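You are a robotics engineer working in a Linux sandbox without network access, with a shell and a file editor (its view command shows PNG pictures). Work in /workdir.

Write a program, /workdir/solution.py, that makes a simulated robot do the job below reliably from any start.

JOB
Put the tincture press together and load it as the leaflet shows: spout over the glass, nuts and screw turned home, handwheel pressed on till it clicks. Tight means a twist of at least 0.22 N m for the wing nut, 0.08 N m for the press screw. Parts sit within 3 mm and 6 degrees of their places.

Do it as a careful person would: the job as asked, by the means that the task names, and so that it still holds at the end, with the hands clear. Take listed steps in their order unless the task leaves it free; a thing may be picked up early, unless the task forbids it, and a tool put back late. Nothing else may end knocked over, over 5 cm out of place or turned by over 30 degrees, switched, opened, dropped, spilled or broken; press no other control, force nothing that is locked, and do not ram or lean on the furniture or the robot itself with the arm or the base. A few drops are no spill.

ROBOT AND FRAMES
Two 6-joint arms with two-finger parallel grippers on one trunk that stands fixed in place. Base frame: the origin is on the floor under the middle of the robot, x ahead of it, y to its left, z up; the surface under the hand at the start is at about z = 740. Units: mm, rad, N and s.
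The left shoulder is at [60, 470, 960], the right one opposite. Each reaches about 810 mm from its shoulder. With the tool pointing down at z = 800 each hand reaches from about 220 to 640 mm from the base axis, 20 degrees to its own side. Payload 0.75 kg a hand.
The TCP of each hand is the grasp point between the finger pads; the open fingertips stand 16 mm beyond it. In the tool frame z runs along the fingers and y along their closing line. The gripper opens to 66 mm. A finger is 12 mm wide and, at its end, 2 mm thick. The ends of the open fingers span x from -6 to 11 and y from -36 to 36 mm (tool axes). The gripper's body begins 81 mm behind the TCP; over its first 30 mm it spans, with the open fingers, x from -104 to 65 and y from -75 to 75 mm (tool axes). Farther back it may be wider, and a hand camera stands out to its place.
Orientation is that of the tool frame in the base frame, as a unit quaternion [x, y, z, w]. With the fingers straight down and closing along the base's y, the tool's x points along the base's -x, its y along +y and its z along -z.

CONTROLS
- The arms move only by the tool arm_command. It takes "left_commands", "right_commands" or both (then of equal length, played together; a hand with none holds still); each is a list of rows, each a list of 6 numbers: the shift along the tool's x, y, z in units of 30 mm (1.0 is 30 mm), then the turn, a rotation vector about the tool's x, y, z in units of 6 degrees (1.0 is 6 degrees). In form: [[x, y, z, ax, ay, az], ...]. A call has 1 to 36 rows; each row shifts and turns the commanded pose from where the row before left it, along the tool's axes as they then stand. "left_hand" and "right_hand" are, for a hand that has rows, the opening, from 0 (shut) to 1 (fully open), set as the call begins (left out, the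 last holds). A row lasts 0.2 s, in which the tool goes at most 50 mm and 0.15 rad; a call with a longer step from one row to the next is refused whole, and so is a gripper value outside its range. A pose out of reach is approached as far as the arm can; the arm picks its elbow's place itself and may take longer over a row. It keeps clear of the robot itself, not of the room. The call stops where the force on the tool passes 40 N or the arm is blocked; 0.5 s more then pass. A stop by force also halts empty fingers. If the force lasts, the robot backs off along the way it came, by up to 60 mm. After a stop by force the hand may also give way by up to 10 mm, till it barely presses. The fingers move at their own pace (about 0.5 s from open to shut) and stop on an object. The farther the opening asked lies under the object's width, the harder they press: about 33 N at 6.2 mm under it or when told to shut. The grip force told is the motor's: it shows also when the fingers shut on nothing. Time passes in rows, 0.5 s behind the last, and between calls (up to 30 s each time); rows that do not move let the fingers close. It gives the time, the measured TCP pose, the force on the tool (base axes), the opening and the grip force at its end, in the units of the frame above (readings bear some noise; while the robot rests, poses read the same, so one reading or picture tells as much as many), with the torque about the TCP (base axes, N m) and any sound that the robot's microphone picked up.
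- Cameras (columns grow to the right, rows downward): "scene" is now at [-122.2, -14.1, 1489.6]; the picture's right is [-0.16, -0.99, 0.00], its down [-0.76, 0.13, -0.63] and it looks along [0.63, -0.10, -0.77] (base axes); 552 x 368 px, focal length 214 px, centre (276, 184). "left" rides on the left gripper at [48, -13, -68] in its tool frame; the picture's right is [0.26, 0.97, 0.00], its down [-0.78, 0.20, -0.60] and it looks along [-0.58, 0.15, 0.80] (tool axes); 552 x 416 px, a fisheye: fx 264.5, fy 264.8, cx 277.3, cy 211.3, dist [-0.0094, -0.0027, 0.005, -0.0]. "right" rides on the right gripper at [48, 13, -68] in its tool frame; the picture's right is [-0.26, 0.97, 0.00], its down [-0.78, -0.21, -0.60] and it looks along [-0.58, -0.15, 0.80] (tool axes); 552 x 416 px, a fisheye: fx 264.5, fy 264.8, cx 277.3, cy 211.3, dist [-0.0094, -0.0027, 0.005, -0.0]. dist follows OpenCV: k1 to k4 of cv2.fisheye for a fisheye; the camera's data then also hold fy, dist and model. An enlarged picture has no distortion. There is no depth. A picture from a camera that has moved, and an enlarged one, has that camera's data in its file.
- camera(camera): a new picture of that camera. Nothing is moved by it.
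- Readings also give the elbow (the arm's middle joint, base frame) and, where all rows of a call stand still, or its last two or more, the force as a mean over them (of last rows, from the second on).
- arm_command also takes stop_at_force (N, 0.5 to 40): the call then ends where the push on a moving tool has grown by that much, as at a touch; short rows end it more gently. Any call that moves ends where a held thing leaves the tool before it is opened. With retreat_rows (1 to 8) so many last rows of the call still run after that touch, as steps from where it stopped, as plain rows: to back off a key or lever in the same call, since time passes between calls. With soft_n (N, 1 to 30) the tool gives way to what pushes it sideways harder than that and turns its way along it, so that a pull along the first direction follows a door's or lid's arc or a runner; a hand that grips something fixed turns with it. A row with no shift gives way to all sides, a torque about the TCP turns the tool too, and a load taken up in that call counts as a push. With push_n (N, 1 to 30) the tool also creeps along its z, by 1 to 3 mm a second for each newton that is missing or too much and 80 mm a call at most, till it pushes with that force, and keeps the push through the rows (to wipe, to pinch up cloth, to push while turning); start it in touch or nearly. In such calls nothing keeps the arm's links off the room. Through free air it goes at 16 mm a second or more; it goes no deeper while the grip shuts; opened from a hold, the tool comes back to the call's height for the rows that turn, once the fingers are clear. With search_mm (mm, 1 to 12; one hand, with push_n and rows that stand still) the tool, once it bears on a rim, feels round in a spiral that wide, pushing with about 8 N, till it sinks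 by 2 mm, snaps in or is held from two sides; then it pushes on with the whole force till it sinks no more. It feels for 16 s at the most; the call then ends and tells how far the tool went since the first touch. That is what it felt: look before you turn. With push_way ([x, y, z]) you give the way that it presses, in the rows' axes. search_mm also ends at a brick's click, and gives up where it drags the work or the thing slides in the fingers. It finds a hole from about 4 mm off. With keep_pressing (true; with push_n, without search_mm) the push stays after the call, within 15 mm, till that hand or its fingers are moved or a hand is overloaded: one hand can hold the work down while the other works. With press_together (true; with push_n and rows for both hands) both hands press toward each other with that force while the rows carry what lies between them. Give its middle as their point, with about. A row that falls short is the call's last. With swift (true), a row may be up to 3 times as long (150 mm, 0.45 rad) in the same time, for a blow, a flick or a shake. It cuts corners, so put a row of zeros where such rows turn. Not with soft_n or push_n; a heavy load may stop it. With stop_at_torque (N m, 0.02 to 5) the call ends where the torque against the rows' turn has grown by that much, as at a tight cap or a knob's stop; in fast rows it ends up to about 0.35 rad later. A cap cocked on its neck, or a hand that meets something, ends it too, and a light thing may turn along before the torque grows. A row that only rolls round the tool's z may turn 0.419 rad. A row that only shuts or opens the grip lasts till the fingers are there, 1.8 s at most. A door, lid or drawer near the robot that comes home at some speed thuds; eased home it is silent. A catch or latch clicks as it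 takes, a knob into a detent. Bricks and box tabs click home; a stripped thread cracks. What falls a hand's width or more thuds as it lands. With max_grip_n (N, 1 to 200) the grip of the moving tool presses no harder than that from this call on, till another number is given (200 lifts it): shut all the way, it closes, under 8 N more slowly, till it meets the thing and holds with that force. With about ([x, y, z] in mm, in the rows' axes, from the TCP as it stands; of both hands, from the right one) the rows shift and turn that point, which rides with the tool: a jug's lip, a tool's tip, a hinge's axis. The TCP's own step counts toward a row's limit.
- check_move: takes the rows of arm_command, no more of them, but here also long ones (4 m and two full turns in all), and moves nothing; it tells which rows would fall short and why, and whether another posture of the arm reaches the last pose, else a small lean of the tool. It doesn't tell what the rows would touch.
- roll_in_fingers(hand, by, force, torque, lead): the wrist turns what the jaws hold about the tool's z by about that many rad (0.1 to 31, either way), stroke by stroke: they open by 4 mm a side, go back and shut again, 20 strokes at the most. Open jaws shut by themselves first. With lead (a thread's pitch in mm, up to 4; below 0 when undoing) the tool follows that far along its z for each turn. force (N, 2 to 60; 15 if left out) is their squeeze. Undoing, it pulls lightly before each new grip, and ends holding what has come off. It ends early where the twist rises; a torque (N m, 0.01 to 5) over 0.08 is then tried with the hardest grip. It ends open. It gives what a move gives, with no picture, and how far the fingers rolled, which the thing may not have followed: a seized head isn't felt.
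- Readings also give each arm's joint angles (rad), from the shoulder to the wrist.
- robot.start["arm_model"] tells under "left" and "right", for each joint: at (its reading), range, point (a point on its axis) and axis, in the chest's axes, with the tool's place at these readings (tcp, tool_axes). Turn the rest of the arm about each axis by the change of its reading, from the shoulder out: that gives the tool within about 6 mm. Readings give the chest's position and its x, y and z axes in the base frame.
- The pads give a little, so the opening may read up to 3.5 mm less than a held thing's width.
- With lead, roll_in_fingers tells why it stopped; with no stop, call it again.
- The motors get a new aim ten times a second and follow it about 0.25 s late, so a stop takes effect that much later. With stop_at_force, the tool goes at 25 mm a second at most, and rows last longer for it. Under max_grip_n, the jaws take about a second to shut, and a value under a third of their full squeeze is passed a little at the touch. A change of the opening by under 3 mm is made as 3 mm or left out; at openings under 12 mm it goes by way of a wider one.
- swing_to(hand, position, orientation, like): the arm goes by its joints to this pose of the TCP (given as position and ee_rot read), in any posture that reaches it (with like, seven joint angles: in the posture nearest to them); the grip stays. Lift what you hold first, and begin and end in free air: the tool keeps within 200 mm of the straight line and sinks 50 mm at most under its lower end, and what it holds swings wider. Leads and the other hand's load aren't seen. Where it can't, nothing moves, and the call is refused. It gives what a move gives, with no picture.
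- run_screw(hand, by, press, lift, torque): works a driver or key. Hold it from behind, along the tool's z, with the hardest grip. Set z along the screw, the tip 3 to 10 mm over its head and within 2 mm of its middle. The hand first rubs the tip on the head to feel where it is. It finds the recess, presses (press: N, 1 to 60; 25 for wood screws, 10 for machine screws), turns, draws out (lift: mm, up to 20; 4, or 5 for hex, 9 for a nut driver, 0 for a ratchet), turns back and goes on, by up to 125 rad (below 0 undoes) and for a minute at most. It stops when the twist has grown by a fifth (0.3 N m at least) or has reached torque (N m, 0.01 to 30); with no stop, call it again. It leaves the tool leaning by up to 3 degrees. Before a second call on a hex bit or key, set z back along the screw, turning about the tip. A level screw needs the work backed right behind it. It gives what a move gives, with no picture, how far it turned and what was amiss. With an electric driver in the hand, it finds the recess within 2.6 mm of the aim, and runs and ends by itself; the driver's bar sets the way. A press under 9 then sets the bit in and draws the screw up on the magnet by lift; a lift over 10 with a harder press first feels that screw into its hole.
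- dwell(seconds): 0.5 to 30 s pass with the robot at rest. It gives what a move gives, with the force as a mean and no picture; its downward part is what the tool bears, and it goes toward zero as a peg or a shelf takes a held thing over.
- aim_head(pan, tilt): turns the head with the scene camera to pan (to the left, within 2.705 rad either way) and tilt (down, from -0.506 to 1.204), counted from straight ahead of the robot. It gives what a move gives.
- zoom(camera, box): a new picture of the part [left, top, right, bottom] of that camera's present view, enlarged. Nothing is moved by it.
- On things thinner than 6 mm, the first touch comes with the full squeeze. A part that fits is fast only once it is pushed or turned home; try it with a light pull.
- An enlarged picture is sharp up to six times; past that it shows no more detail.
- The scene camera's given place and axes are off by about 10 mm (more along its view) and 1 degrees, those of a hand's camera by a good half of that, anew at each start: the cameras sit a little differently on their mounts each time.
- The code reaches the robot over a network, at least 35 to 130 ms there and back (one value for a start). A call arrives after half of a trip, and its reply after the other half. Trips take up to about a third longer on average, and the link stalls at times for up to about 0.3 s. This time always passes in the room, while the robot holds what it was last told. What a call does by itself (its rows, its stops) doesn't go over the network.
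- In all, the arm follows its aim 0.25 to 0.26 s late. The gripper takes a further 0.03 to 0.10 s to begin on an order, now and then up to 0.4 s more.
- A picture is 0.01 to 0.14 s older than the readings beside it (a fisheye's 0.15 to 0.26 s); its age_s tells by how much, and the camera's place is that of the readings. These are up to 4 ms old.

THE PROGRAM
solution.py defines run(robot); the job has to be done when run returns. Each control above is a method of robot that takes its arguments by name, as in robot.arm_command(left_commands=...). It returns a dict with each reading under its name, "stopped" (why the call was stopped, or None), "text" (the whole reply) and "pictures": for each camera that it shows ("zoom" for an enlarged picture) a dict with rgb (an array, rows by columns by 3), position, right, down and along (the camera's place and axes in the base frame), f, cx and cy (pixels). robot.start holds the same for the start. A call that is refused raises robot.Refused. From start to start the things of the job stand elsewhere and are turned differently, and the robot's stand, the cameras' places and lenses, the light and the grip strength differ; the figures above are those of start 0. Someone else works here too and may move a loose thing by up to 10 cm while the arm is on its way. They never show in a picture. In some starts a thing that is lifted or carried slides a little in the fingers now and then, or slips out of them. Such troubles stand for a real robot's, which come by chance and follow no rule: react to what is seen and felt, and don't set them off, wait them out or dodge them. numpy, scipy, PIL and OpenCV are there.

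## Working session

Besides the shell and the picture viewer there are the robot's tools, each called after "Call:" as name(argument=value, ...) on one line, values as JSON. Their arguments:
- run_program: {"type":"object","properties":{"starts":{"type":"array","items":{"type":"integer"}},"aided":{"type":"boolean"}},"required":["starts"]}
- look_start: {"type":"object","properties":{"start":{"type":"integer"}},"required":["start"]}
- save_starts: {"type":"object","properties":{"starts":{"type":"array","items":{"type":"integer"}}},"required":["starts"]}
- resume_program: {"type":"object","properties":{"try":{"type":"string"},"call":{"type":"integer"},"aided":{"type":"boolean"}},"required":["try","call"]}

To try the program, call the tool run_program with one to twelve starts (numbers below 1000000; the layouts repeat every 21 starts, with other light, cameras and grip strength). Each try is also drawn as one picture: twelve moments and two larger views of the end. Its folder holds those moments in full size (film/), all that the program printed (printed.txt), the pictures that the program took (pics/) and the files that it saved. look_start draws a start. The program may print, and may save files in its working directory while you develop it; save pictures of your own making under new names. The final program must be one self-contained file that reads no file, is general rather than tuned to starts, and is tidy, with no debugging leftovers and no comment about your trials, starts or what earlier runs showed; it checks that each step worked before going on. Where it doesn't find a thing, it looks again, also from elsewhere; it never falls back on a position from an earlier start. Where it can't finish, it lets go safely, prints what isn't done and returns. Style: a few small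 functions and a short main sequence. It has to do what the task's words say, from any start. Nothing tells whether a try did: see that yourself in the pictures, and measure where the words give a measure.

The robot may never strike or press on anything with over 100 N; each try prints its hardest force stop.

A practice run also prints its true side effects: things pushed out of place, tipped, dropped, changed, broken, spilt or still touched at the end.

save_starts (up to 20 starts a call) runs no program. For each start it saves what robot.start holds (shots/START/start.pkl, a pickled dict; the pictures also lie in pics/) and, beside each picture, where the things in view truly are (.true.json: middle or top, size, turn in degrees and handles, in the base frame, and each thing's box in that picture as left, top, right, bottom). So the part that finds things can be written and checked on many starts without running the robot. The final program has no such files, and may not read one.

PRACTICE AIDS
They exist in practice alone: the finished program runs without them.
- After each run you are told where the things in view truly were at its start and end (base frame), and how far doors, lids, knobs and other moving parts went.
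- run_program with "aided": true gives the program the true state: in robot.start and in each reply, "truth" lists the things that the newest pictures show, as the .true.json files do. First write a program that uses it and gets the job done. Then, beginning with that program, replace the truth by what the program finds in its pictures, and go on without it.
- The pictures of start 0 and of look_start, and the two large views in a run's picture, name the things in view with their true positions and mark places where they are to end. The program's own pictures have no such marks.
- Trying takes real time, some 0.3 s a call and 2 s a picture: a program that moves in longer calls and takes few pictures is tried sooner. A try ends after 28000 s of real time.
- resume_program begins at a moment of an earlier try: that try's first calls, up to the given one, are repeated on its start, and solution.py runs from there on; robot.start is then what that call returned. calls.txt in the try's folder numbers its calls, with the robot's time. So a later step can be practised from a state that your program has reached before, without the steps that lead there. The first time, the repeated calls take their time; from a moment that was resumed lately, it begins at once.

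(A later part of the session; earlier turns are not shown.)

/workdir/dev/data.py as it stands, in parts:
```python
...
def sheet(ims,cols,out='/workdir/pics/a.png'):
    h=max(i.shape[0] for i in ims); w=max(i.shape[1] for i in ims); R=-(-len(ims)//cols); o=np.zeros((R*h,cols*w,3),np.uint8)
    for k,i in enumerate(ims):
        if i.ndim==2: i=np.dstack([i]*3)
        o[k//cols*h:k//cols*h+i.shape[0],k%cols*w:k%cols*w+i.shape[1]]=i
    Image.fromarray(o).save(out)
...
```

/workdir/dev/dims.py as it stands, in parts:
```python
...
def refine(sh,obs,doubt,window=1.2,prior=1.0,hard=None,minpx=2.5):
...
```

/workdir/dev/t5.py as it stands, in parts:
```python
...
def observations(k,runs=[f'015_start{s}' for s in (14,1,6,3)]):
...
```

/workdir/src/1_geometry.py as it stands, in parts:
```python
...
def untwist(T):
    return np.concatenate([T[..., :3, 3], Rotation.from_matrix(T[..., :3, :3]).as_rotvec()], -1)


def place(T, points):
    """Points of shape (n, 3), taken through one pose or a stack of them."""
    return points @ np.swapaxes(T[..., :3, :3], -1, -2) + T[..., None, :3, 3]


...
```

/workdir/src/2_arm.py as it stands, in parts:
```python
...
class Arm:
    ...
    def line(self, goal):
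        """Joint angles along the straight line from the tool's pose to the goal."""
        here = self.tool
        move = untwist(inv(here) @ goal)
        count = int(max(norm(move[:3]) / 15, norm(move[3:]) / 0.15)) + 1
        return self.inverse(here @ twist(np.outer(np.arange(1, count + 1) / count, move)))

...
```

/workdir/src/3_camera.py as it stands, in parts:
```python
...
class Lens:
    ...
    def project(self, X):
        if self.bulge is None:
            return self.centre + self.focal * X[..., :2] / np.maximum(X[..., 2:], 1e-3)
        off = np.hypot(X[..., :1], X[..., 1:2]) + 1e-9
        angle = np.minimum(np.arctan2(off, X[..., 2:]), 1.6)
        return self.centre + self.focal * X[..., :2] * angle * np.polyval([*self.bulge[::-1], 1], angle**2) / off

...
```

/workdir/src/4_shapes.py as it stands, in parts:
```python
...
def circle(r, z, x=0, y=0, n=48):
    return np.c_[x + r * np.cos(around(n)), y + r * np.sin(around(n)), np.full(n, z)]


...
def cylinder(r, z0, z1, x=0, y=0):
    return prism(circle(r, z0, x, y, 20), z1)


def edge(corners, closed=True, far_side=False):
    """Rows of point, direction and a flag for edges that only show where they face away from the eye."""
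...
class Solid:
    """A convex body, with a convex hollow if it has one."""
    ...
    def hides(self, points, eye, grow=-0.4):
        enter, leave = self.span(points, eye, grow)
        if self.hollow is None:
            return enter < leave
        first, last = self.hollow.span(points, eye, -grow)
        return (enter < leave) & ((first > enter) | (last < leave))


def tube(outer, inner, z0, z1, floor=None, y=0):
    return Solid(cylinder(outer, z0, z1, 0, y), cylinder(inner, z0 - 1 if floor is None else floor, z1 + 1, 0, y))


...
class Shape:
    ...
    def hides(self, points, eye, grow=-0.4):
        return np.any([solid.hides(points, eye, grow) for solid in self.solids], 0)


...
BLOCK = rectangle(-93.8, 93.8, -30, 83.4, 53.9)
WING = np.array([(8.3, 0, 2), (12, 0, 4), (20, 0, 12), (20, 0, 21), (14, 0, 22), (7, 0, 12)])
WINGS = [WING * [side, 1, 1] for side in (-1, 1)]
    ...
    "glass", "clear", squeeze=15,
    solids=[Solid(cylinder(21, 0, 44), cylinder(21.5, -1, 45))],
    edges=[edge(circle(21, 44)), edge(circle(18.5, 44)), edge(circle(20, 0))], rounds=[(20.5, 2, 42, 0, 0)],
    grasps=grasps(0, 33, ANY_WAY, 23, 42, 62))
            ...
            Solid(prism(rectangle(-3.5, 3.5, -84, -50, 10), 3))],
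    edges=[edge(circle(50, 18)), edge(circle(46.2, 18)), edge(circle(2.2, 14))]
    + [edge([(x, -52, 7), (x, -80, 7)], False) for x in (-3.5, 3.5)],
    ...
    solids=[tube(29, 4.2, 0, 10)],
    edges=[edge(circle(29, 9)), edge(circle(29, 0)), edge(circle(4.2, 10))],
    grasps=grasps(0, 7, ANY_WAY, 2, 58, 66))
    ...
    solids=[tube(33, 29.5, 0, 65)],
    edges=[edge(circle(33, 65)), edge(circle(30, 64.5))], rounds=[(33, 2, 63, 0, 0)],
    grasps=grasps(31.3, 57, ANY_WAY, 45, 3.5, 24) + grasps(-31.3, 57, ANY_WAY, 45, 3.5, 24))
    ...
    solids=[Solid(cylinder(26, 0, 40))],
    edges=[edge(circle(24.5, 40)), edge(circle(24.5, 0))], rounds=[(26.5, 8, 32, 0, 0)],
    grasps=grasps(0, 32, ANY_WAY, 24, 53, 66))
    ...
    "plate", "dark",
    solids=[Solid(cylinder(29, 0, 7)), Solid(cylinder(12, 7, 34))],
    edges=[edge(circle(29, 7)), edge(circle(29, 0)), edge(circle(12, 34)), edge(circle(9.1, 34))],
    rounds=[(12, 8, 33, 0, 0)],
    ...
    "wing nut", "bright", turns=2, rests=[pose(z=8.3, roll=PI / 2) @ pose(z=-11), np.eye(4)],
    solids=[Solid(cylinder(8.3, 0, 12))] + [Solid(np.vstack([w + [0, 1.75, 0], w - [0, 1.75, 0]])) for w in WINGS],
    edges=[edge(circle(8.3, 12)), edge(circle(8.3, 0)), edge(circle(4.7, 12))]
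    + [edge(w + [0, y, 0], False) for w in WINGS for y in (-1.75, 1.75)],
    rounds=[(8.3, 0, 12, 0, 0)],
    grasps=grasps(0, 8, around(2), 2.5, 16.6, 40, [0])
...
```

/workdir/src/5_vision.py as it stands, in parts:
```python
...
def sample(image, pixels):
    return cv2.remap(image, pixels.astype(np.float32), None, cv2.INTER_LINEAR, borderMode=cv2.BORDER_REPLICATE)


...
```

View /workdir/pics/b.png

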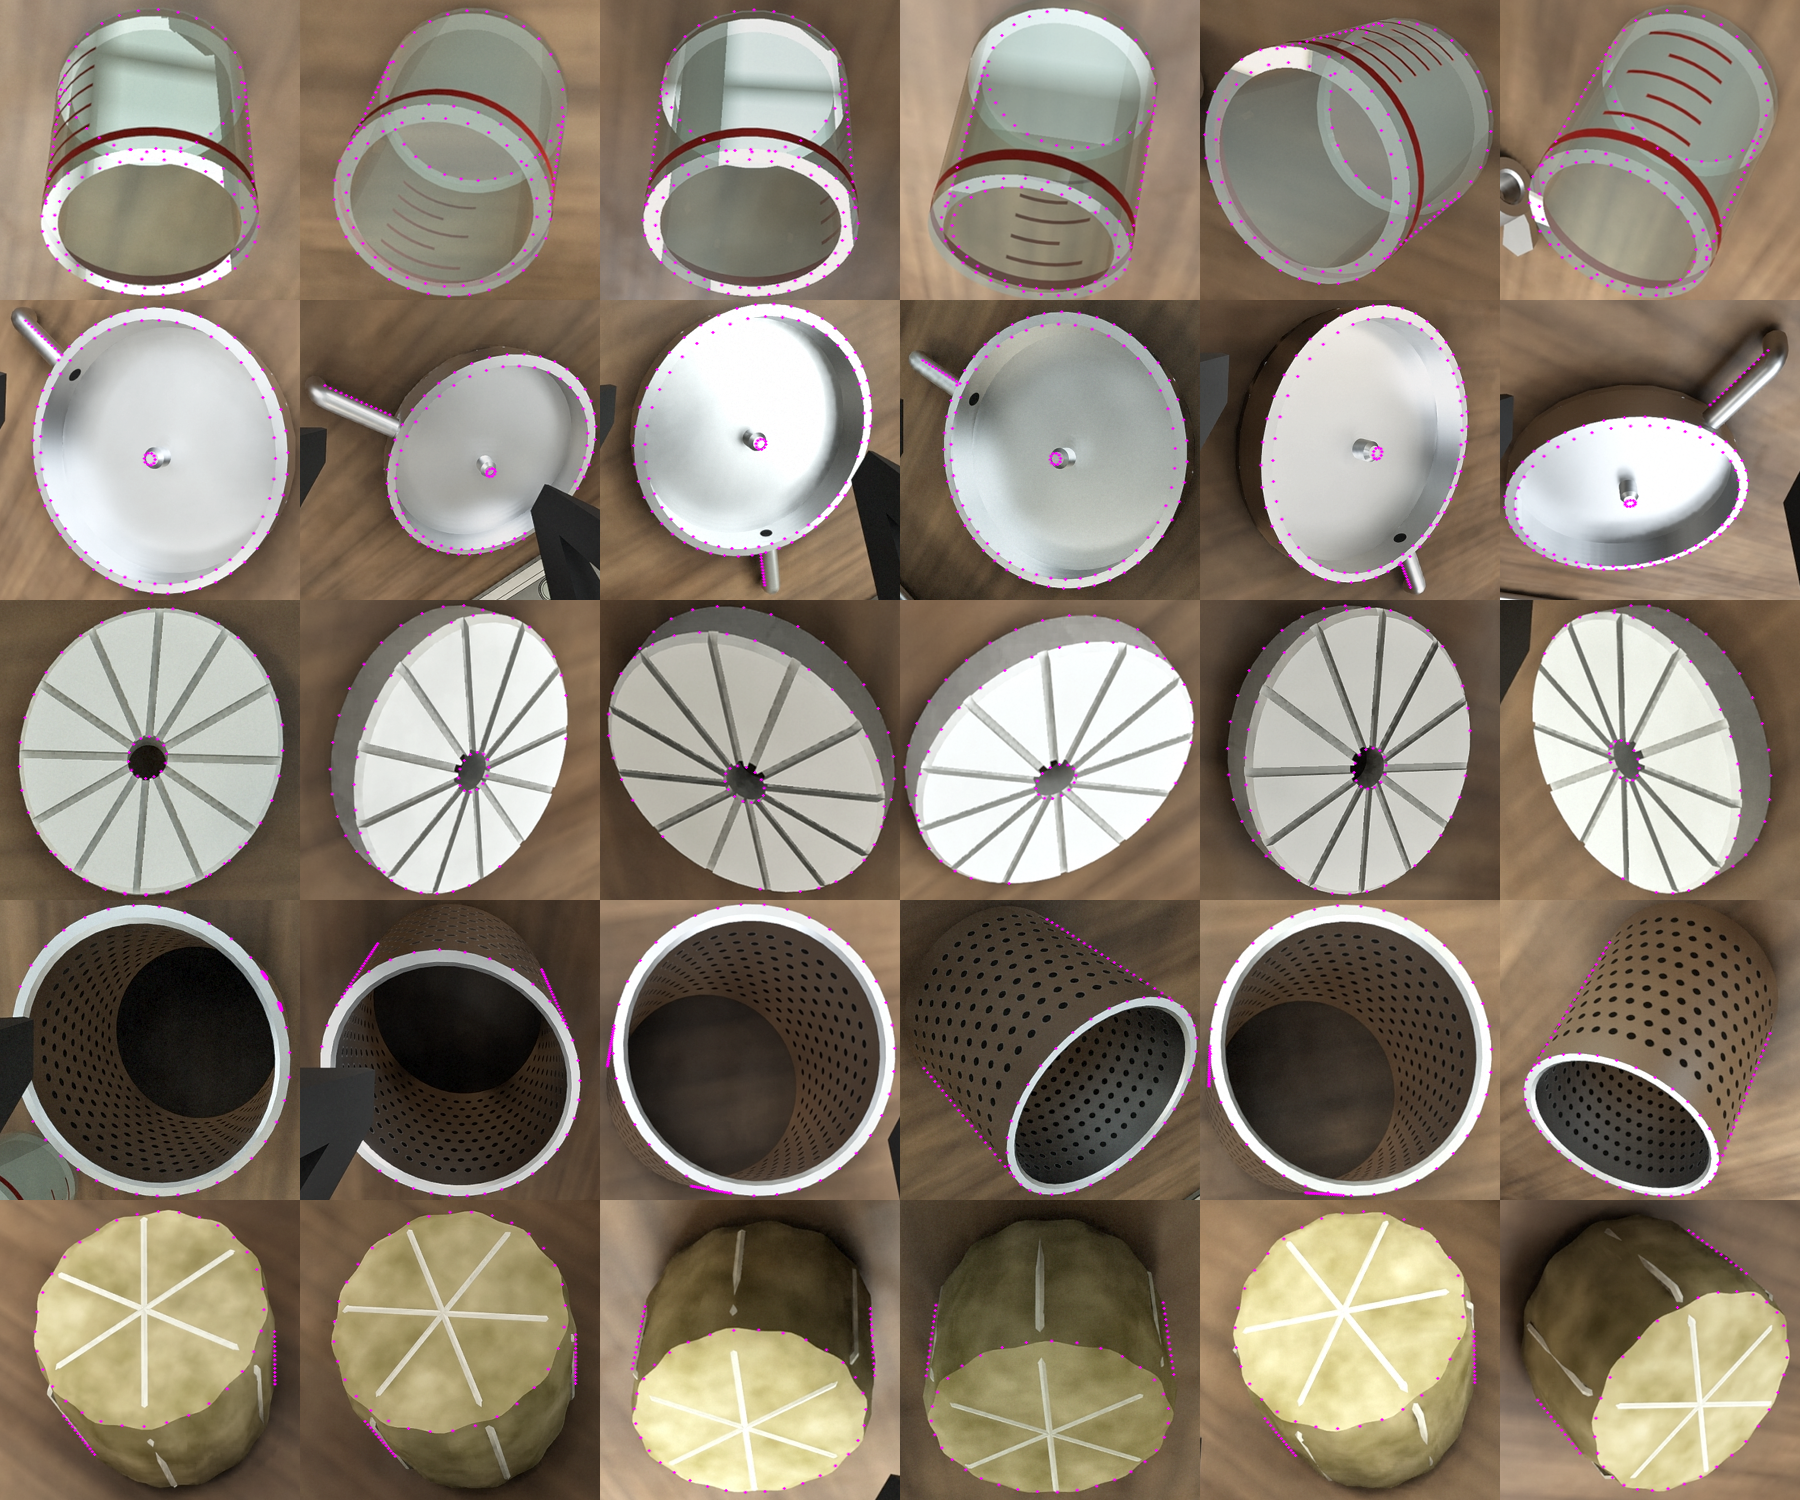

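View /workdir/pics/a.png

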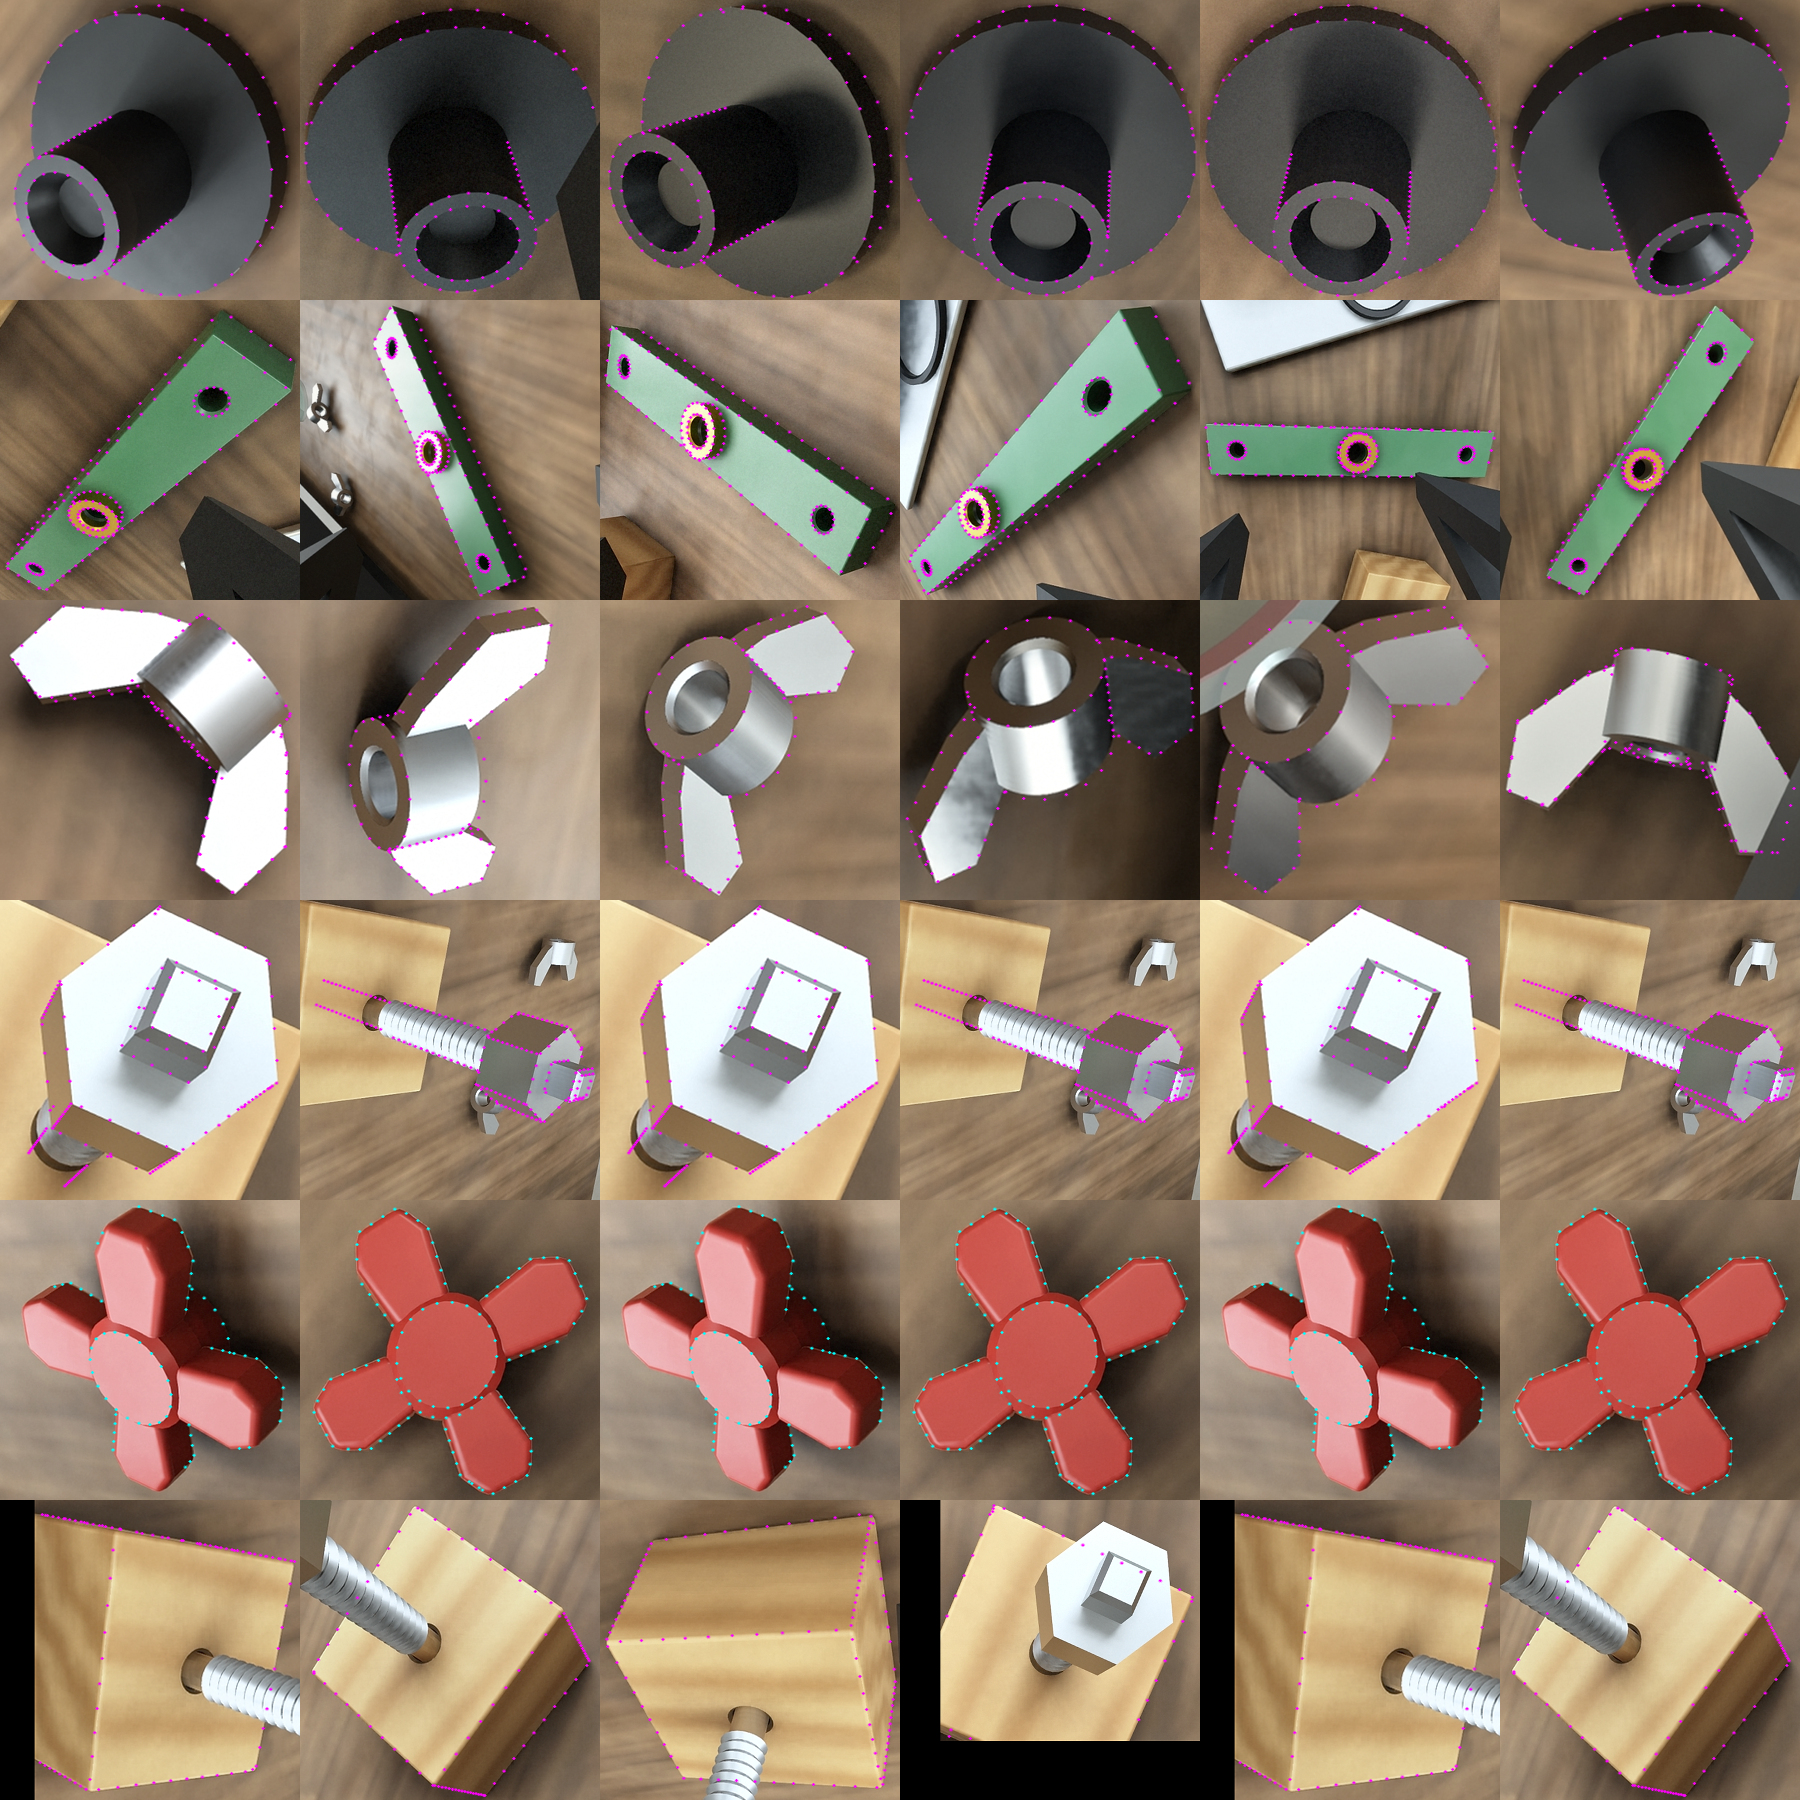

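```bash
cd /workdir && python3 - <<'E'
p='src/4_shapes.py'; s=open(p).read()
s=s.replace('''    solids=[Solid(cylinder(21, 0, 44), cylinder(21.5, -1, 45))],
    edges=[edge(circle(21, 44)), edge(circle(18.5, 44)), edge(circle(20, 0))], rounds=[(20.5, 2, 42, 0, 0)],''','''    solids=[Solid(cylinder(21, 0, 44))],
    edges=[edge(circle(r, z)) for r, z in ((21, 44), (17.2, 44), (21, 0), (17.2, 5))]
    + [edge(circle(21, z)[::-1], far_side=True) for z in (38, 40)], rounds=[(21, 2, 42, 0, 0)],''')
s=s.replace('''        return np.any([solid.hides(points, eye, grow) for solid in self.solids], 0)''','''        return np.any([solid.hides(points, eye, grow) for solid in self.solids], 0) & (self.colour != "clear")''')
s=s.replace("WING = np.array([(8.3, 0, 2), (12, 0, 4), (20, 0, 12), (20, 0, 21), (14, 0, 22), (7, 0, 12)])","WING = np.array([(8.3, 0, 2.5), (17, 0, 9), (20, 0, 18.5), (15, 0, 22), (8, 0, 12)])")
s=s.replace('''    + [edge(w + [0, y, 0], False) for w in WINGS for y in (-1.75, 1.75)],''','''    + [edge(w[k:k + 2] + [0, y, 0], False) for w in WINGS for y in (-1.75, 1.75) for k in range(4)],''')
open(p,'w').write(s)
E
cd dev && cat > t10.py <<'E'
from t5 import *
ims=[]
for k in sys.argv[1:]:
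    sh,obs=observations(k); obs=[o for o in obs if o[2]>0.45]; print(k,' '.join('%.2f/%+.1f'%(s,(T-T0)[2,3]) for v,T,s,T0 in obs))
    def hard(E,j):
        m=E[:,:3].mean(0); r=norm(E[:,:3]-m,axis=1).max()
        if k=='NUT': return j==1 and abs(m[1])>1 or abs(m[2])<.1 and j==1
        return (abs(m[2]-sh.height)<.1 and j==1) or (j==0 and abs(r-sh.radius)<.3 and k!='BUNDLE' and m[2]>5)
    d=[3,3,3,.005,.005,.05*(sh.turns>0)] if k!='NUT' else [3,3,3,.05,.05,.1]
    refine(sh,[(v,T) for v,T,s,_ in obs],d,1.2,1.0,hard)
E
python3 t10.py GLASS NUT PAN DISC SLEEVE BUNDLE PLATE | cut -c1-110
```

```text
GLASS 0.59/+0.8 0.64/+0.8 0.51/+0.6 0.49/+0.6 0.63/-1.2 0.62/-1.7
 0 mid(-0.0 -0.0 44.0) r21.0 t(-0.0 0.0 0.0) far0 n180 hit0.99  dn -0.00(0.00) dz +0.00(0.00)
 1 mid(-0.0 0.0 44.0) r17.2 t(0.0 0.0 0.0) far0 n168 hit0.94  dn +0.50(0.03) dz -0.00(0.00)
 2 mid(-0.0 -0.0 0.0) r21.0 t(-0.0 0.0 0.0) far0 n180 hit0.43  dn -0.17(0.05) dz +0.91(0.15)
 3 mid(-0.0 0.0 5.0) r17.2 t(0.0 0.0 0.0) far0 n168 hit0.25  dn +0.06(0.06) dz +0.08(0.14)
 4 mid(0.0 0.0 38.0) r21.0 t(0.0 0.0 0.0) far1 n77 hit1.00  dn -0.00(0.00) dz +0.36(0.07)
 5 mid(0.0 0.0 40.0) r21.0 t(0.0 0.0 0.0) far1 n77 hit0.94  dn -0.00(0.00) dz +0.64(0.07)
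round (21, 2, 42, 0, 0) hit0.77 dr -0.08(0.03)
NUT 0.48/+0.6
 0 mid(-0.0 -0.0 12.0) r8.3 t(0.0 0.0 0.0) far0 n8 hit1.00  dn -0.13(0.25) dz -1.08(0.26)
 1 mid(-0.0 -0.0 0.0) r8.3 t(0.0 0.0 0.0) far0 n19 hit0.95  dn +0.02(0.14) dz +0.00(0.00)
 3 mid(-15.6 -1.8 9.8) r9.7 t(-0.6 0.0 0.8) far0 n6 hit1.00  dn +0.63(0.24) dz +0.00(0.00)
 5 mid(-11.5 -1.8 17.0) r5.5 t(0.6 0.0 -0.8) far0 n4 hit1.00  dn -0.27(0.32) dz +0.00(0.00)
 6 mid(-15.6 1.8 9.8) r9.7 t(-0.6 0.0 0.8) far0 n17 hit0.18  dn +0.39(0.26) dz +0.00(0.00)
 7 mid(-17.5 1.8 20.2) r2.6 t(0.8 0.0 0.6) far0 n7 hit0.29  dn +0.30(0.50) dz +0.00(0.00)
 8 mid(-11.5 1.8 17.0) r5.5 t(0.6 0.0 -0.8) far0 n9 hit0.67  dn +0.64(0.24) dz -0.00(0.00)
 9 mid(15.6 -1.8 9.8) r9.7 t(0.6 0.0 0.8) far0 n18 hit0.28  dn -0.61(0.30) dz -0.00(0.00)
12 mid(15.6 1.8 9.8) r9.7 t(0.6 0.0 0.8) far0 n18 hit0.50  dn -0.43(0.30) dz -0.00(0.00)
13 mid(17.5 1.8 20.2) r2.6 t(-0.8 0.0 0.6) far0 n7 hit0.29  dn -0.00(0.38) dz +0.00(0.00)
14 mid(11.5 1.8 17.0) r5.5 t(-0.6 0.0 -0.8) far0 n10 hit0.90  dn -0.68(0.34) dz +0.00(0.00)
round (8.3, 0, 12, 0, 0) hit0.87 dr -0.08(0.12)
PAN 0.84/+0.8 0.76/+0.7 0.84/-0.2 0.73/-0.5 0.89/+2.9 0.72/+0.6 0.88/-0.1 0.77/+0.7
 0 mid(-0.0 -0.0 18.0) r50.0 t(0.0 0.0 0.0) far0 n364 hit1.00  dn -0.04(0.30) dz +0.00(0.00)
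 1 mid(-0.0 -0.0 18.0) r46.2 t(-0.0 0.0 0.0) far0 n352 hit0.79  dn +0.11(0.28) dz -0.00(0.00)
 2 mid(-0.0 -0.0 14.0) r2.2 t(0.0 -0.0 0.0) far0 n80 hit0.64  dn +0.48(0.08) dz -1.20(0.18)
 3 mid(-3.5 -66.0 7.0) r13.0 t(0.0 -1.0 0.0) far0 n59 hit0.88  dn -1.04(0.51) dz +0.44(0.94)
 4 mid(3.5 -66.0 7.0) r13.0 t(0.0 -1.0 0.0) far0 n42 hit0.38  dn +0.32(0.80) dz +0.25(0.88)
DISC 0.92/+0.1 0.82/-0.4 0.80/-0.5 0.84/-1.0 0.87/+0.6 0.92/+3.9 0.86/-0.5 0.90/-0.8
 0 mid(-0.0 0.0 9.0) r29.0 t(-0.0 -0.0 0.0) far0 n239 hit1.00  dn +0.00(0.00) dz -0.19(0.08)
 1 mid(-0.0 0.0 0.0) r29.0 t(-0.0 -0.0 0.0) far0 n129 hit0.92  dn +0.01(0.05) dz +0.06(0.12)
 2 mid(0.0 -0.0 10.0) r4.2 t(0.0 -0.0 0.0) far0 n112 hit0.74  dn +0.19(0.04) dz -0.00(0.00)
SLEEVE 0.89/-0.7 0.85/-0.0 0.74/-2.0 0.76/-1.7 0.90/+2.0 0.66/+0.9 0.95/-0.5
 0 mid(-0.0 -0.0 65.0) r33.0 t(-0.0 -0.0 0.0) far0 n255 hit0.98  dn +0.00(0.00) dz +0.00(0.00)
round (33, 2, 63, 0, 0) hit0.71 dr -0.15(0.04)
BUNDLE 0.63/-1.7 0.64/-1.5 0.46/-2.4 0.71/+1.6 0.58/-0.1 0.69/-1.5 0.56/-2.5
 0 mid(-0.0 -0.0 40.0) r24.5 t(0.0 0.0 0.0) far0 n231 hit0.45  dn +0.09(0.18) dz -0.00(0.00)
round (26.5, 8, 32, 0, 0) hit0.71 dr -0.07(0.19)
PLATE 0.95/+0.3 0.96/-0.3 0.93/-0.6 0.82/-0.6 0.93/-0.7 0.84/-1.4 0.96/-1.6 0.88/-1.8
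 0 mid(-0.0 0.0 7.0) r29.0 t(-0.0 -0.0 0.0) far0 n238 hit0.97  dn +0.00(0.00) dz +0.62(0.07)
 1 mid(-0.0 0.0 0.0) r29.0 t(-0.0 -0.0 0.0) far0 n139 hit0.66  dn -0.10(0.06) dz +0.24(0.16)
 2 mid(-0.0 0.0 34.0) r12.0 t(0.0 -0.0 0.0) far0 n184 hit0.92  dn +0.12(0.03) dz -0.00(0.00)
 3 mid(0.0 -0.0 34.0) r9.1 t(0.0 0.0 0.0) far0 n160 hit0.98  dn -0.10(0.03) dz +0.00(0.00)
round (12, 8, 33, 0, 0) hit0.98 dr +0.08(0.02)
```

```bash
cd /workdir/dev && cat > t11.py <<'E'
from t5 import *
sh,obs=observations('NUT'); ims=[]
for v,T,s,T0 in obs:
    print('%.2f'%s,(T-T0)[:3,3],np.degrees(untwist(inv(T0)@T)[3:]))
    x,z=np.meshgrid(np.arange(-25,25,.11),np.arange(-5,27,.11)); P=np.c_[x.ravel(),np.full(x.size,1.75),z.ravel()]
    im=(255*sample(v.rgb,v.project(place(inv(v.pose)@T,P)).reshape(*x.shape,2))**.7).astype(np.uint8)
    for g in range(-25,26,5): cv2.line(im,(int((g+25)/.11),0),(int((g+25)/.11),300),(0,200,255),1); cv2.line(im,(0,int((g+5)/.11)),(500,int((g+5)/.11)),(0,200,255),1)
    for w in WINGS: cv2.polylines(im,[((w[:,[0,2]]+[25,5])/.11).astype(np.int32)],False,(255,0,255))
    ims.append(im)
sheet(ims,3)
E
python3 t11.py
```

```text
0.35 [2.36 0.14 2.87] [4.52 0.05 0.66]
0.46 [ 3.1  -4.5   1.39] [-0.49 -0.15 -1.93]
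0.41 [ 0.9  -1.23  2.4 ] [ 5.99 -0.69  1.64]
0.43 [2.33 3.18 1.69] [-2.82  2.39  1.48]
0.42 [-1.52  2.71  6.86] [ 6.26  0.69 -0.11]
0.44 [1.77 2.15 1.86] [-4.44  1.32  0.07]
0.37 [2.85 0.3  9.76] [ 9.44  2.55 -9.92]
0.41 [ 4.7  -3.26  3.1 ] [-2.82  4.42  3.6 ]
0.43 [ 1.51 -0.55  2.07] [4.73 1.7  6.22]
```

View /workdir/pics/a.png

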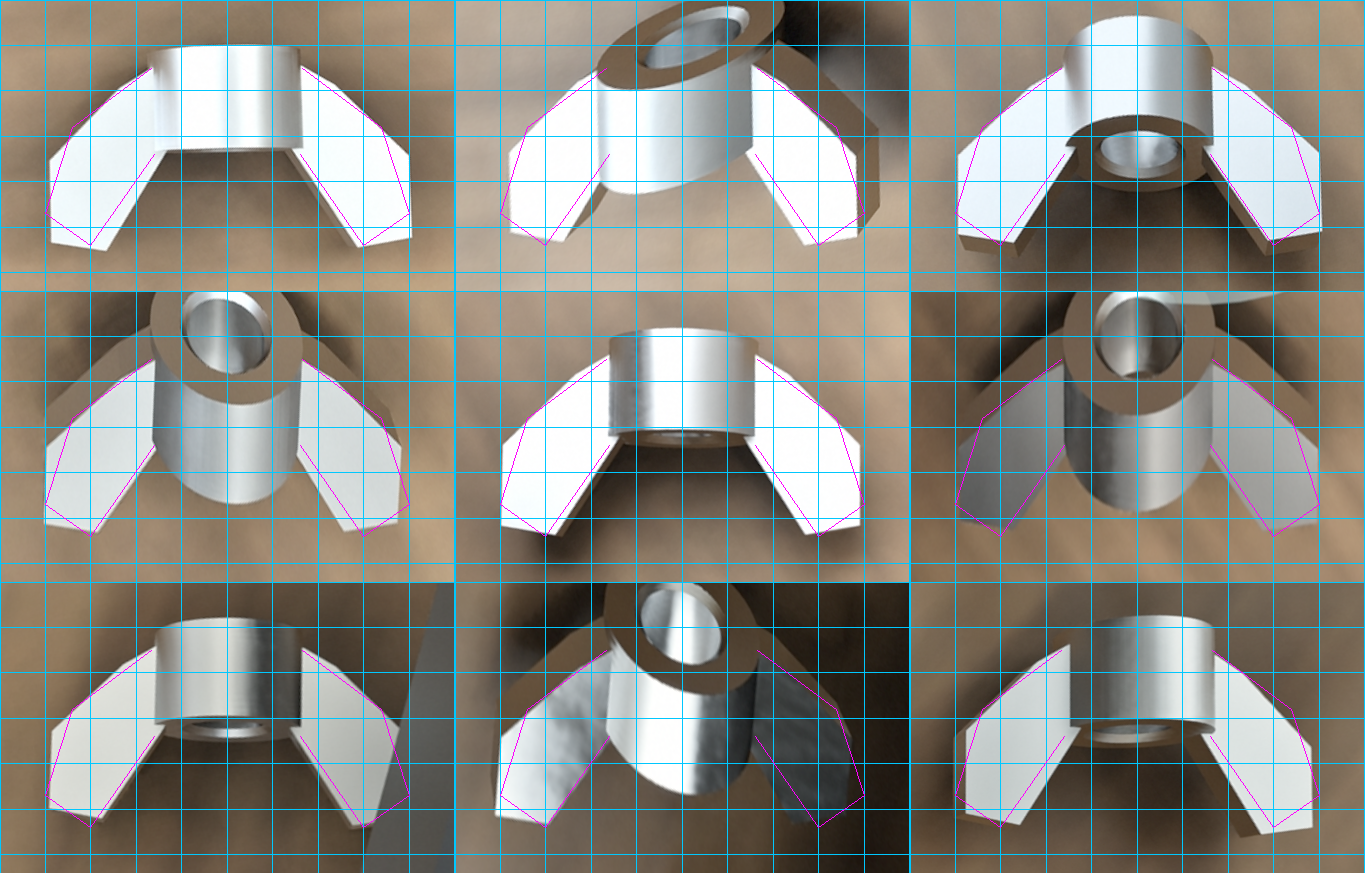

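```bash
cd /workdir && python3 - <<'E'
p='src/4_shapes.py'; s=open(p).read()
s=s.replace("WING = np.array([(8.3, 0, 2.5), (17, 0, 9), (20, 0, 18.5), (15, 0, 22), (8, 0, 12)])","WING = np.array([(8.3, 0, 2), (12, 0, 4.2), (20, 0, 12), (20, 0, 21), (14, 0, 22), (7, 0, 11)])")
s=s.replace("for y in (-1.75, 1.75) for k in range(4)],","for y in (-1.75, 1.75) for k in range(5)],")
s=s.replace("solids=[Solid(cylinder(8.3, 0, 12))]","solids=[Solid(cylinder(8.3, 0, 11))]").replace("edges=[edge(circle(8.3, 12)), edge(circle(8.3, 0)), edge(circle(4.7, 12))]","edges=[edge(circle(r, z)) for r in (8.3, 4.8) for z in (0, 11)]").replace("rounds=[(8.3, 0, 12, 0, 0)]","rounds=[(8.3, 0, 11, 0, 0)]")
s=s.replace("((21, 44), (17.2, 44), (21, 0), (17.2, 5))]","((21, 44), (17.7, 44), (21, 0.5))]").replace("for z in (38, 40)]","for z in (38.4, 40.6)]")
s=s.replace("edge(circle(2.2, 14))]","edge(circle(2.6, 13))]").replace("edge(circle(29, 9)), edge(circle(29, 0)), edge(circle(4.2, 10))","edge(circle(29, 8.8)), edge(circle(29, 0)), edge(circle(4.4, 10))")
s=s.replace("edge(circle(30, 64.5))]","edge(circle(29.5, 63.8))]").replace("cylinder(inner, z0 - 1 if floor is None else floor, z1 + 1, 0, y))","cylinder(inner + 0.2, z0 - 1, z1 + 1, 0, y))").replace("def tube(outer, inner, z0, z1, floor=None, y=0)","def tube(outer, inner, z0, z1, y=0)")
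s=s.replace("edges=[edge(circle(29, 7)), edge(circle(29, 0)), edge(circle(12, 34)), edge(circle(9.1, 34))]","edges=[edge(circle(29, 7.7)), edge(circle(29, 0.3)), edge(circle(12, 34)), edge(circle(9, 34))]").replace("Solid(cylinder(29, 0, 7)), Solid(cylinder(12, 7, 34))","Solid(cylinder(29, 0, 7.7)), Solid(cylinder(12, 7, 34))")
s=s.replace("edges=[edge(circle(24.5, 40)), edge(circle(24.5, 0))]","edges=[edge(circle(24.5, 40))]")
open(p,'w').write(s)
E
cd dev; python3 t10.py NUT SLEEVE BAR SCREW WHEEL | cut -c1-100
```

```text
NUT 0.81/+0.9 0.84/+0.2 0.87/+0.7 0.78/+0.6 0.87/+3.9 0.76/+2.2 0.79/+3.3 0.80/+2.6 0.87/+1.9
 0 mid(-0.0 -0.0 0.0) r8.3 t(0.0 0.0 0.0) far0 n133 hit0.80  dn +0.22(0.05) dz +0.00(0.00)
 1 mid(-0.0 -0.0 11.0) r8.3 t(0.0 0.0 0.0) far0 n115 hit0.81  dn +0.08(0.06) dz +0.20(0.05)
 2 mid(0.0 -0.0 0.0) r4.8 t(0.0 0.0 0.0) far0 n66 hit0.86  dn +0.38(0.05) dz -0.00(0.00)
 3 mid(0.0 -0.0 11.0) r4.8 t(0.0 0.0 0.0) far0 n75 hit0.69  dn +0.33(0.11) dz +0.14(0.06)
 4 mid(-15.9 -1.8 9.7) r11.5 t(-0.5 0.0 0.8) far0 n145 hit0.78  dn +0.24(0.07) dz -0.00(0.00)
 5 mid(-17.0 -1.8 21.5) r2.6 t(1.0 0.0 0.2) far0 n38 hit0.79  dn +0.26(0.09) dz -0.00(0.00)
 6 mid(-10.5 -1.8 16.5) r5.9 t(0.5 0.0 -0.8) far0 n45 hit0.76  dn +0.30(0.08) dz -0.00(0.00)
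 7 mid(-15.9 1.8 9.7) r11.5 t(-0.5 0.0 0.8) far0 n206 hit1.00  dn +0.03(0.06) dz +0.00(0.00)
 8 mid(-17.0 1.8 21.5) r2.6 t(1.0 0.0 0.2) far0 n63 hit1.00  dn +0.22(0.08) dz +0.00(0.00)
 9 mid(-10.5 1.8 16.5) r5.9 t(0.5 0.0 -0.8) far0 n86 hit0.98  dn +0.17(0.06) dz +0.00(0.00)
10 mid(15.9 -1.8 9.7) r11.5 t(0.5 0.0 0.8) far0 n104 hit0.88  dn -0.36(0.07) dz -0.00(0.00)
11 mid(17.0 -1.8 21.5) r2.6 t(-1.0 0.0 0.2) far0 n36 hit0.86  dn -0.24(0.09) dz -0.00(0.00)
12 mid(10.5 -1.8 16.5) r5.9 t(-0.5 0.0 -0.8) far0 n50 hit0.88  dn -0.29(0.08) dz -0.00(0.00)
13 mid(15.9 1.8 9.7) r11.5 t(0.5 0.0 0.8) far0 n207 hit0.95  dn -0.01(0.06) dz +0.00(0.00)
14 mid(17.0 1.8 21.5) r2.6 t(-1.0 0.0 0.2) far0 n63 hit0.94  dn -0.21(0.08) dz -0.00(0.00)
15 mid(10.5 1.8 16.5) r5.9 t(-0.5 0.0 -0.8) far0 n87 hit0.98  dn -0.17(0.06) dz +0.00(0.00)
round (8.3, 0, 11, 0, 0) hit0.86 dr +0.11(0.04)
SLEEVE 0.83/-0.5 0.86/+0.1 0.74/-1.5 0.83/-1.3 0.92/+2.2 0.78/+1.3 0.90/-0.3
 0 mid(-0.0 -0.0 65.0) r33.0 t(-0.0 -0.0 0.0) far0 n255 hit0.98  dn +0.00(0.00) dz -0.00(0.00)
 1 mid(0.0 -0.0 63.8) r29.5 t(-0.0 -0.0 0.0) far0 n208 hit0.98  dn +0.14(0.03) dz +0.07(0.07)
round (33, 2, 63, 0, 0) hit0.68 dr -0.11(0.04)
BAR 0.79/+0.6 0.95/+0.3 0.86/-0.5 0.89/-1.6 0.83/-0.5 0.91/-0.4 0.85/-0.1 0.93/+0.3
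 0 mid(-0.9 -15.0 16.0) r87.2 t(1.0 0.0 0.0) far0 n178 hit0.99  dn -0.24(0.07) dz -0.25(0.18)
 1 mid(92.0 -0.9 16.0) r11.9 t(0.0 1.0 0.0) far0 n31 hit1.00  dn -0.14(0.15) dz -0.39(0.23)
 2 mid(0.9 15.0 16.0) r87.2 t(-1.0 0.0 0.0) far0 n181 hit0.99  dn +0.06(0.08) dz -0.54(0.17)
 3 mid(-92.0 0.9 16.0) r11.9 t(0.0 -1.0 0.0) far0 n30 hit0.97  dn -0.30(0.15) dz -0.10(0.30)
 4 mid(-0.9 -15.0 0.0) r87.2 t(1.0 0.0 0.0) far0 n92 hit0.95  dn -0.14(0.15) dz +0.35(0.34)
 5 mid(92.0 -0.9 0.0) r11.9 t(0.0 1.0 0.0) far0 n4 hit0.75  dn -0.01(0.46) dz +0.01(0.92)
 6 mid(0.9 15.0 0.0) r87.2 t(-1.0 0.0 0.0) far0 n91 hit0.98  dn +0.01(0.12) dz +0.37(0.83)
 7 mid(-92.0 0.9 0.0) r11.9 t(0.0 -1.0 0.0) far0 n12 hit0.83  dn -0.24(0.32) dz -0.10(0.73)
 8 mid(-0.0 0.0 22.0) r12.0 t(0.0 -0.0 0.0) far0 n184 hit1.00  dn +0.08(0.05) dz -0.00(0.00)
 9 mid(0.0 0.0 22.0) r7.3 t(-0.0 0.0 0.0) far0 n144 hit0.85  dn -0.08(0.06) dz +0.00(0.00)
10 mid(-0.0 0.0 16.0) r12.0 t(0.0 -0.0 0.0) far0 n102 hit0.84  dn +0.02(0.09) dz -0.02(0.17)
11 mid(-75.0 -0.0 16.0) r5.5 t(-0.0 0.0 0.0) far0 n128 hit0.70  dn -0.17(0.06) dz +0.22(0.18)
13 mid(75.0 -0.0 16.0) r5.5 t(-0.0 0.0 0.0) far0 n128 hit0.81  dn -0.17(0.06) dz +0.07(0.16)
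SCREW 0.66/-2.8 0.55/-1.5
 0 mid(5.3 9.7 102.0) r5.0 t(-0.9 0.5 0.0) far0 n8 hit1.00  dn -0.28(0.21) dz -0.22(0.46)
 1 mid(-6.2 9.1 102.0) r5.0 t(-0.9 -0.5 0.0) far0 n8 hit1.00  dn -0.23(0.29) dz -0.48(0.27)
 2 mid(-11.0 0.3 102.0) r3.3 t(0.0 -1.0 0.0) far0 n6 hit1.00  dn -0.08(0.35) dz -0.38(0.28)
 3 mid(-6.7 -8.8 102.0) r5.0 t(0.9 -0.5 0.0) far0 n8 hit1.00  dn -0.03(0.21) dz -0.17(0.49)
 4 mid(4.8 -9.9 102.0) r5.0 t(0.9 0.5 0.0) far0 n8 hit1.00  dn -0.04(0.27) dz -0.38(0.29)
 5 mid(11.0 -0.3 102.0) r5.0 t(0.0 1.0 0.0) far0 n5 hit1.00  dn -0.11(0.32) dz -0.32(0.35)
 6 mid(5.3 9.7 86.0) r5.0 t(-0.9 0.5 0.0) far0 n5 hit0.60  dn +0.00(0.21) dz +0.28(0.83)
 7 mid(-6.2 9.1 86.0) r5.0 t(-0.9 -0.5 0.0) far0 n4 hit1.00  dn +0.10(0.73) dz -0.10(0.75)
 9 mid(-6.7 -8.8 86.0) r5.0 t(0.9 -0.5 0.0) far0 n4 hit1.00  dn +0.04(0.39) dz -0.01(0.95)
10 mid(4.8 -9.9 86.0) r5.0 t(0.9 0.5 0.0) far0 n5 hit1.00  dn +0.08(0.27) dz +0.14(0.42)
11 mid(11.0 -0.3 86.0) r5.0 t(0.0 1.0 0.0) far0 n4 hit1.00  dn -0.25(0.38) dz +0.05(0.98)
12 mid(0.3 -4.0 109.0) r3.2 t(1.0 0.0 0.0) far0 n8 hit1.00  dn +0.06(0.18) dz +0.01(0.37)
14 mid(0.8 4.0 109.0) r3.2 t(-1.0 0.0 0.0) far0 n8 hit1.00  dn -0.04(0.18) dz +0.02(0.37)
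15 mid(-4.0 0.3 109.0) r3.2 t(0.0 -1.0 0.0) far0 n8 hit1.00  dn -0.03(0.34) dz +0.03(0.27)
16 mid(-0.2 -3.0 110.0) r1.8 t(1.0 0.0 0.0) far0 n6 hit0.50  dn +0.01(0.19) dz +0.00(0.00)
17 mid(3.0 -0.7 110.0) r1.8 t(0.0 1.0 0.0) far0 n6 hit0.50  dn -0.05(0.32) dz +0.00(0.00)
18 mid(0.2 3.0 110.0) r2.8 t(-1.0 0.0 0.0) far0 n8 hit0.62  dn +0.07(0.19) dz +0.00(0.00)
19 mid(-3.0 -0.2 110.0) r1.8 t(0.0 -1.0 0.0) far0 n6 hit0.50  dn +0.16(0.34) dz +0.00(0.00)
20 mid(0.3 -4.0 102.0) r3.2 t(1.0 0.0 0.0) far0 n5 hit0.60  dn +0.21(0.19) dz +0.28(0.77)
22 mid(0.8 4.0 102.0) r3.2 t(-1.0 0.0 0.0) far0 n5 hit1.00  dn -0.01(0.20) dz -0.33(0.45)
23 mid(-4.0 0.3 102.0) r3.2 t(0.0 -1.0 0.0) far0 n4 hit0.25  dn +0.13(0.89) dz -0.25(0.56)
24 mid(11.0 6.3 94.0) r7.3 t(0.0 0.0 -1.0) far0 n12 hit0.92  dn -0.32(0.80) dz -0.26(0.55)
25 mid(0.0 12.7 94.0) r7.3 t(0.0 0.0 -1.0) far0 n22 hit1.00  dn +0.06(0.44) dz -0.23(0.24)
26 mid(-11.0 6.4 94.0) r7.3 t(0.0 0.0 -1.0) far0 n12 hit1.00  dn +0.13(0.84) dz -0.09(0.29)
27 mid(-11.0 -6.3 94.0) r7.3 t(0.0 0.0 -1.0) far0 n13 hit0.46  dn +0.13(0.93) dz +0.07(0.35)
28 mid(-0.0 -12.7 94.0) r7.3 t(0.0 0.0 -1.0) far0 n22 hit0.95  dn +0.50(0.69) dz -0.04(0.23)
29 mid(11.0 -6.4 94.0) r7.3 t(0.0 0.0 -1.0) far0 n11 hit0.82  dn -0.04(0.97) dz -0.14(0.31)
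round (5.6, 43, 85, 0, 0) hit0.79 dr +0.24(0.09)
round (4.5, 2, 41, 0, 0) hit0.29 dr -0.04(0.10)
WHEEL 0.81/-1.3 0.92/-1.5
 0 mid(-0.0 0.0 20.0) r10.0 t(-0.0 0.0 0.0) far0 n42 hit0.90  dn +0.11(0.09) dz +0.00(0.00)
 1 mid(0.0 -0.0 0.0) r11.0 t(0.0 0.0 0.0) far0 n15 hit0.53  dn +0.08(0.23) dz -0.06(0.39)
 2 mid(17.5 -7.1 18.0) r5.2 t(1.0 -0.2 0.0) far1 n5 hit1.00  dn -0.02(0.59) dz -0.02(0.84)
 4 mid(29.0 0.0 18.0) r3.9 t(0.0 1.0 0.0) far1 n4 hit0.75  dn +0.07(0.30) dz +0.01(1.00)
 6 mid(17.5 7.1 18.0) r5.2 t(-1.0 -0.2 0.0) far1 n5 hit1.00  dn +0.04(0.25) dz +0.01(0.99)
 8 mid(6.2 26.1 18.0) r1.3 t(-0.5 0.9 0.0) far1 n4 hit0.75  dn -0.05(0.34) dz +0.19(0.74)
 9 mid(0.0 29.0 18.0) r3.9 t(-1.0 0.0 0.0) far1 n4 hit1.00  dn -0.17(0.38) dz -0.05(0.97)
11 mid(-7.1 17.5 18.0) r5.2 t(0.2 -1.0 0.0) far1 n5 hit1.00  dn +0.03(0.23) dz +0.00(0.99)
12 mid(-17.5 7.1 18.0) r5.2 t(-1.0 0.2 0.0) far1 n5 hit1.00  dn -0.03(0.22) dz -0.00(1.00)
14 mid(-29.0 0.0 18.0) r3.9 t(0.0 -1.0 0.0) far1 n4 hit1.00  dn -0.14(0.39) dz -0.04(0.96)
15 mid(-26.1 -6.2 18.0) r1.3 t(0.9 -0.5 0.0) far1 n4 hit1.00  dn +0.08(0.30) dz -0.03(0.82)
17 mid(-7.1 -17.5 18.0) r5.2 t(-0.2 -1.0 0.0) far1 n5 hit1.00  dn -0.03(0.24) dz -0.00(0.99)
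19 mid(-0.0 -29.0 18.0) r3.9 t(1.0 0.0 0.0) far1 n4 hit1.00  dn +0.05(0.31) dz +0.01(0.99)
22 mid(17.5 -7.1 9.0) r5.2 t(1.0 -0.2 0.0) far0 n5 hit1.00  dn +0.31(0.22) dz -0.01(1.00)
26 mid(17.5 7.1 9.0) r5.2 t(-1.0 -0.2 0.0) far0 n4 hit1.00  dn -0.13(0.67) dz +0.11(0.79)
27 mid(7.1 17.5 9.0) r5.2 t(0.2 1.0 0.0) far0 n5 hit1.00  dn +0.29(0.23) dz -0.02(1.00)
29 mid(0.0 29.0 9.0) r3.9 t(-1.0 0.0 0.0) far0 n4 hit1.00  dn -0.09(0.53) dz +0.05(0.90)
31 mid(-7.1 17.5 9.0) r5.2 t(0.2 -1.0 0.0) far0 n5 hit1.00  dn +0.08(0.58) dz -0.05(0.85)
32 mid(-17.5 7.1 9.0) r5.2 t(-1.0 0.2 0.0) far0 n5 hit1.00  dn +0.05(0.53) dz -0.03(0.88)
34 mid(-29.0 0.0 9.0) r3.9 t(0.0 -1.0 0.0) far0 n4 hit1.00  dn -0.08(0.57) dz +0.05(0.87)
36 mid(-17.5 -7.1 9.0) r5.2 t(1.0 0.2 0.0) far0 n5 hit1.00  dn +0.07(0.23) dz -0.00(1.00)
37 mid(-7.1 -17.5 9.0) r5.2 t(-0.2 -1.0 0.0) far0 n4 hit1.00  dn -0.08(0.69) dz +0.07(0.76)
41 mid(7.1 -17.5 9.0) r5.2 t(-0.2 1.0 0.0) far0 n5 hit1.00  dn +0.09(0.23) dz -0.00(1.00)
```

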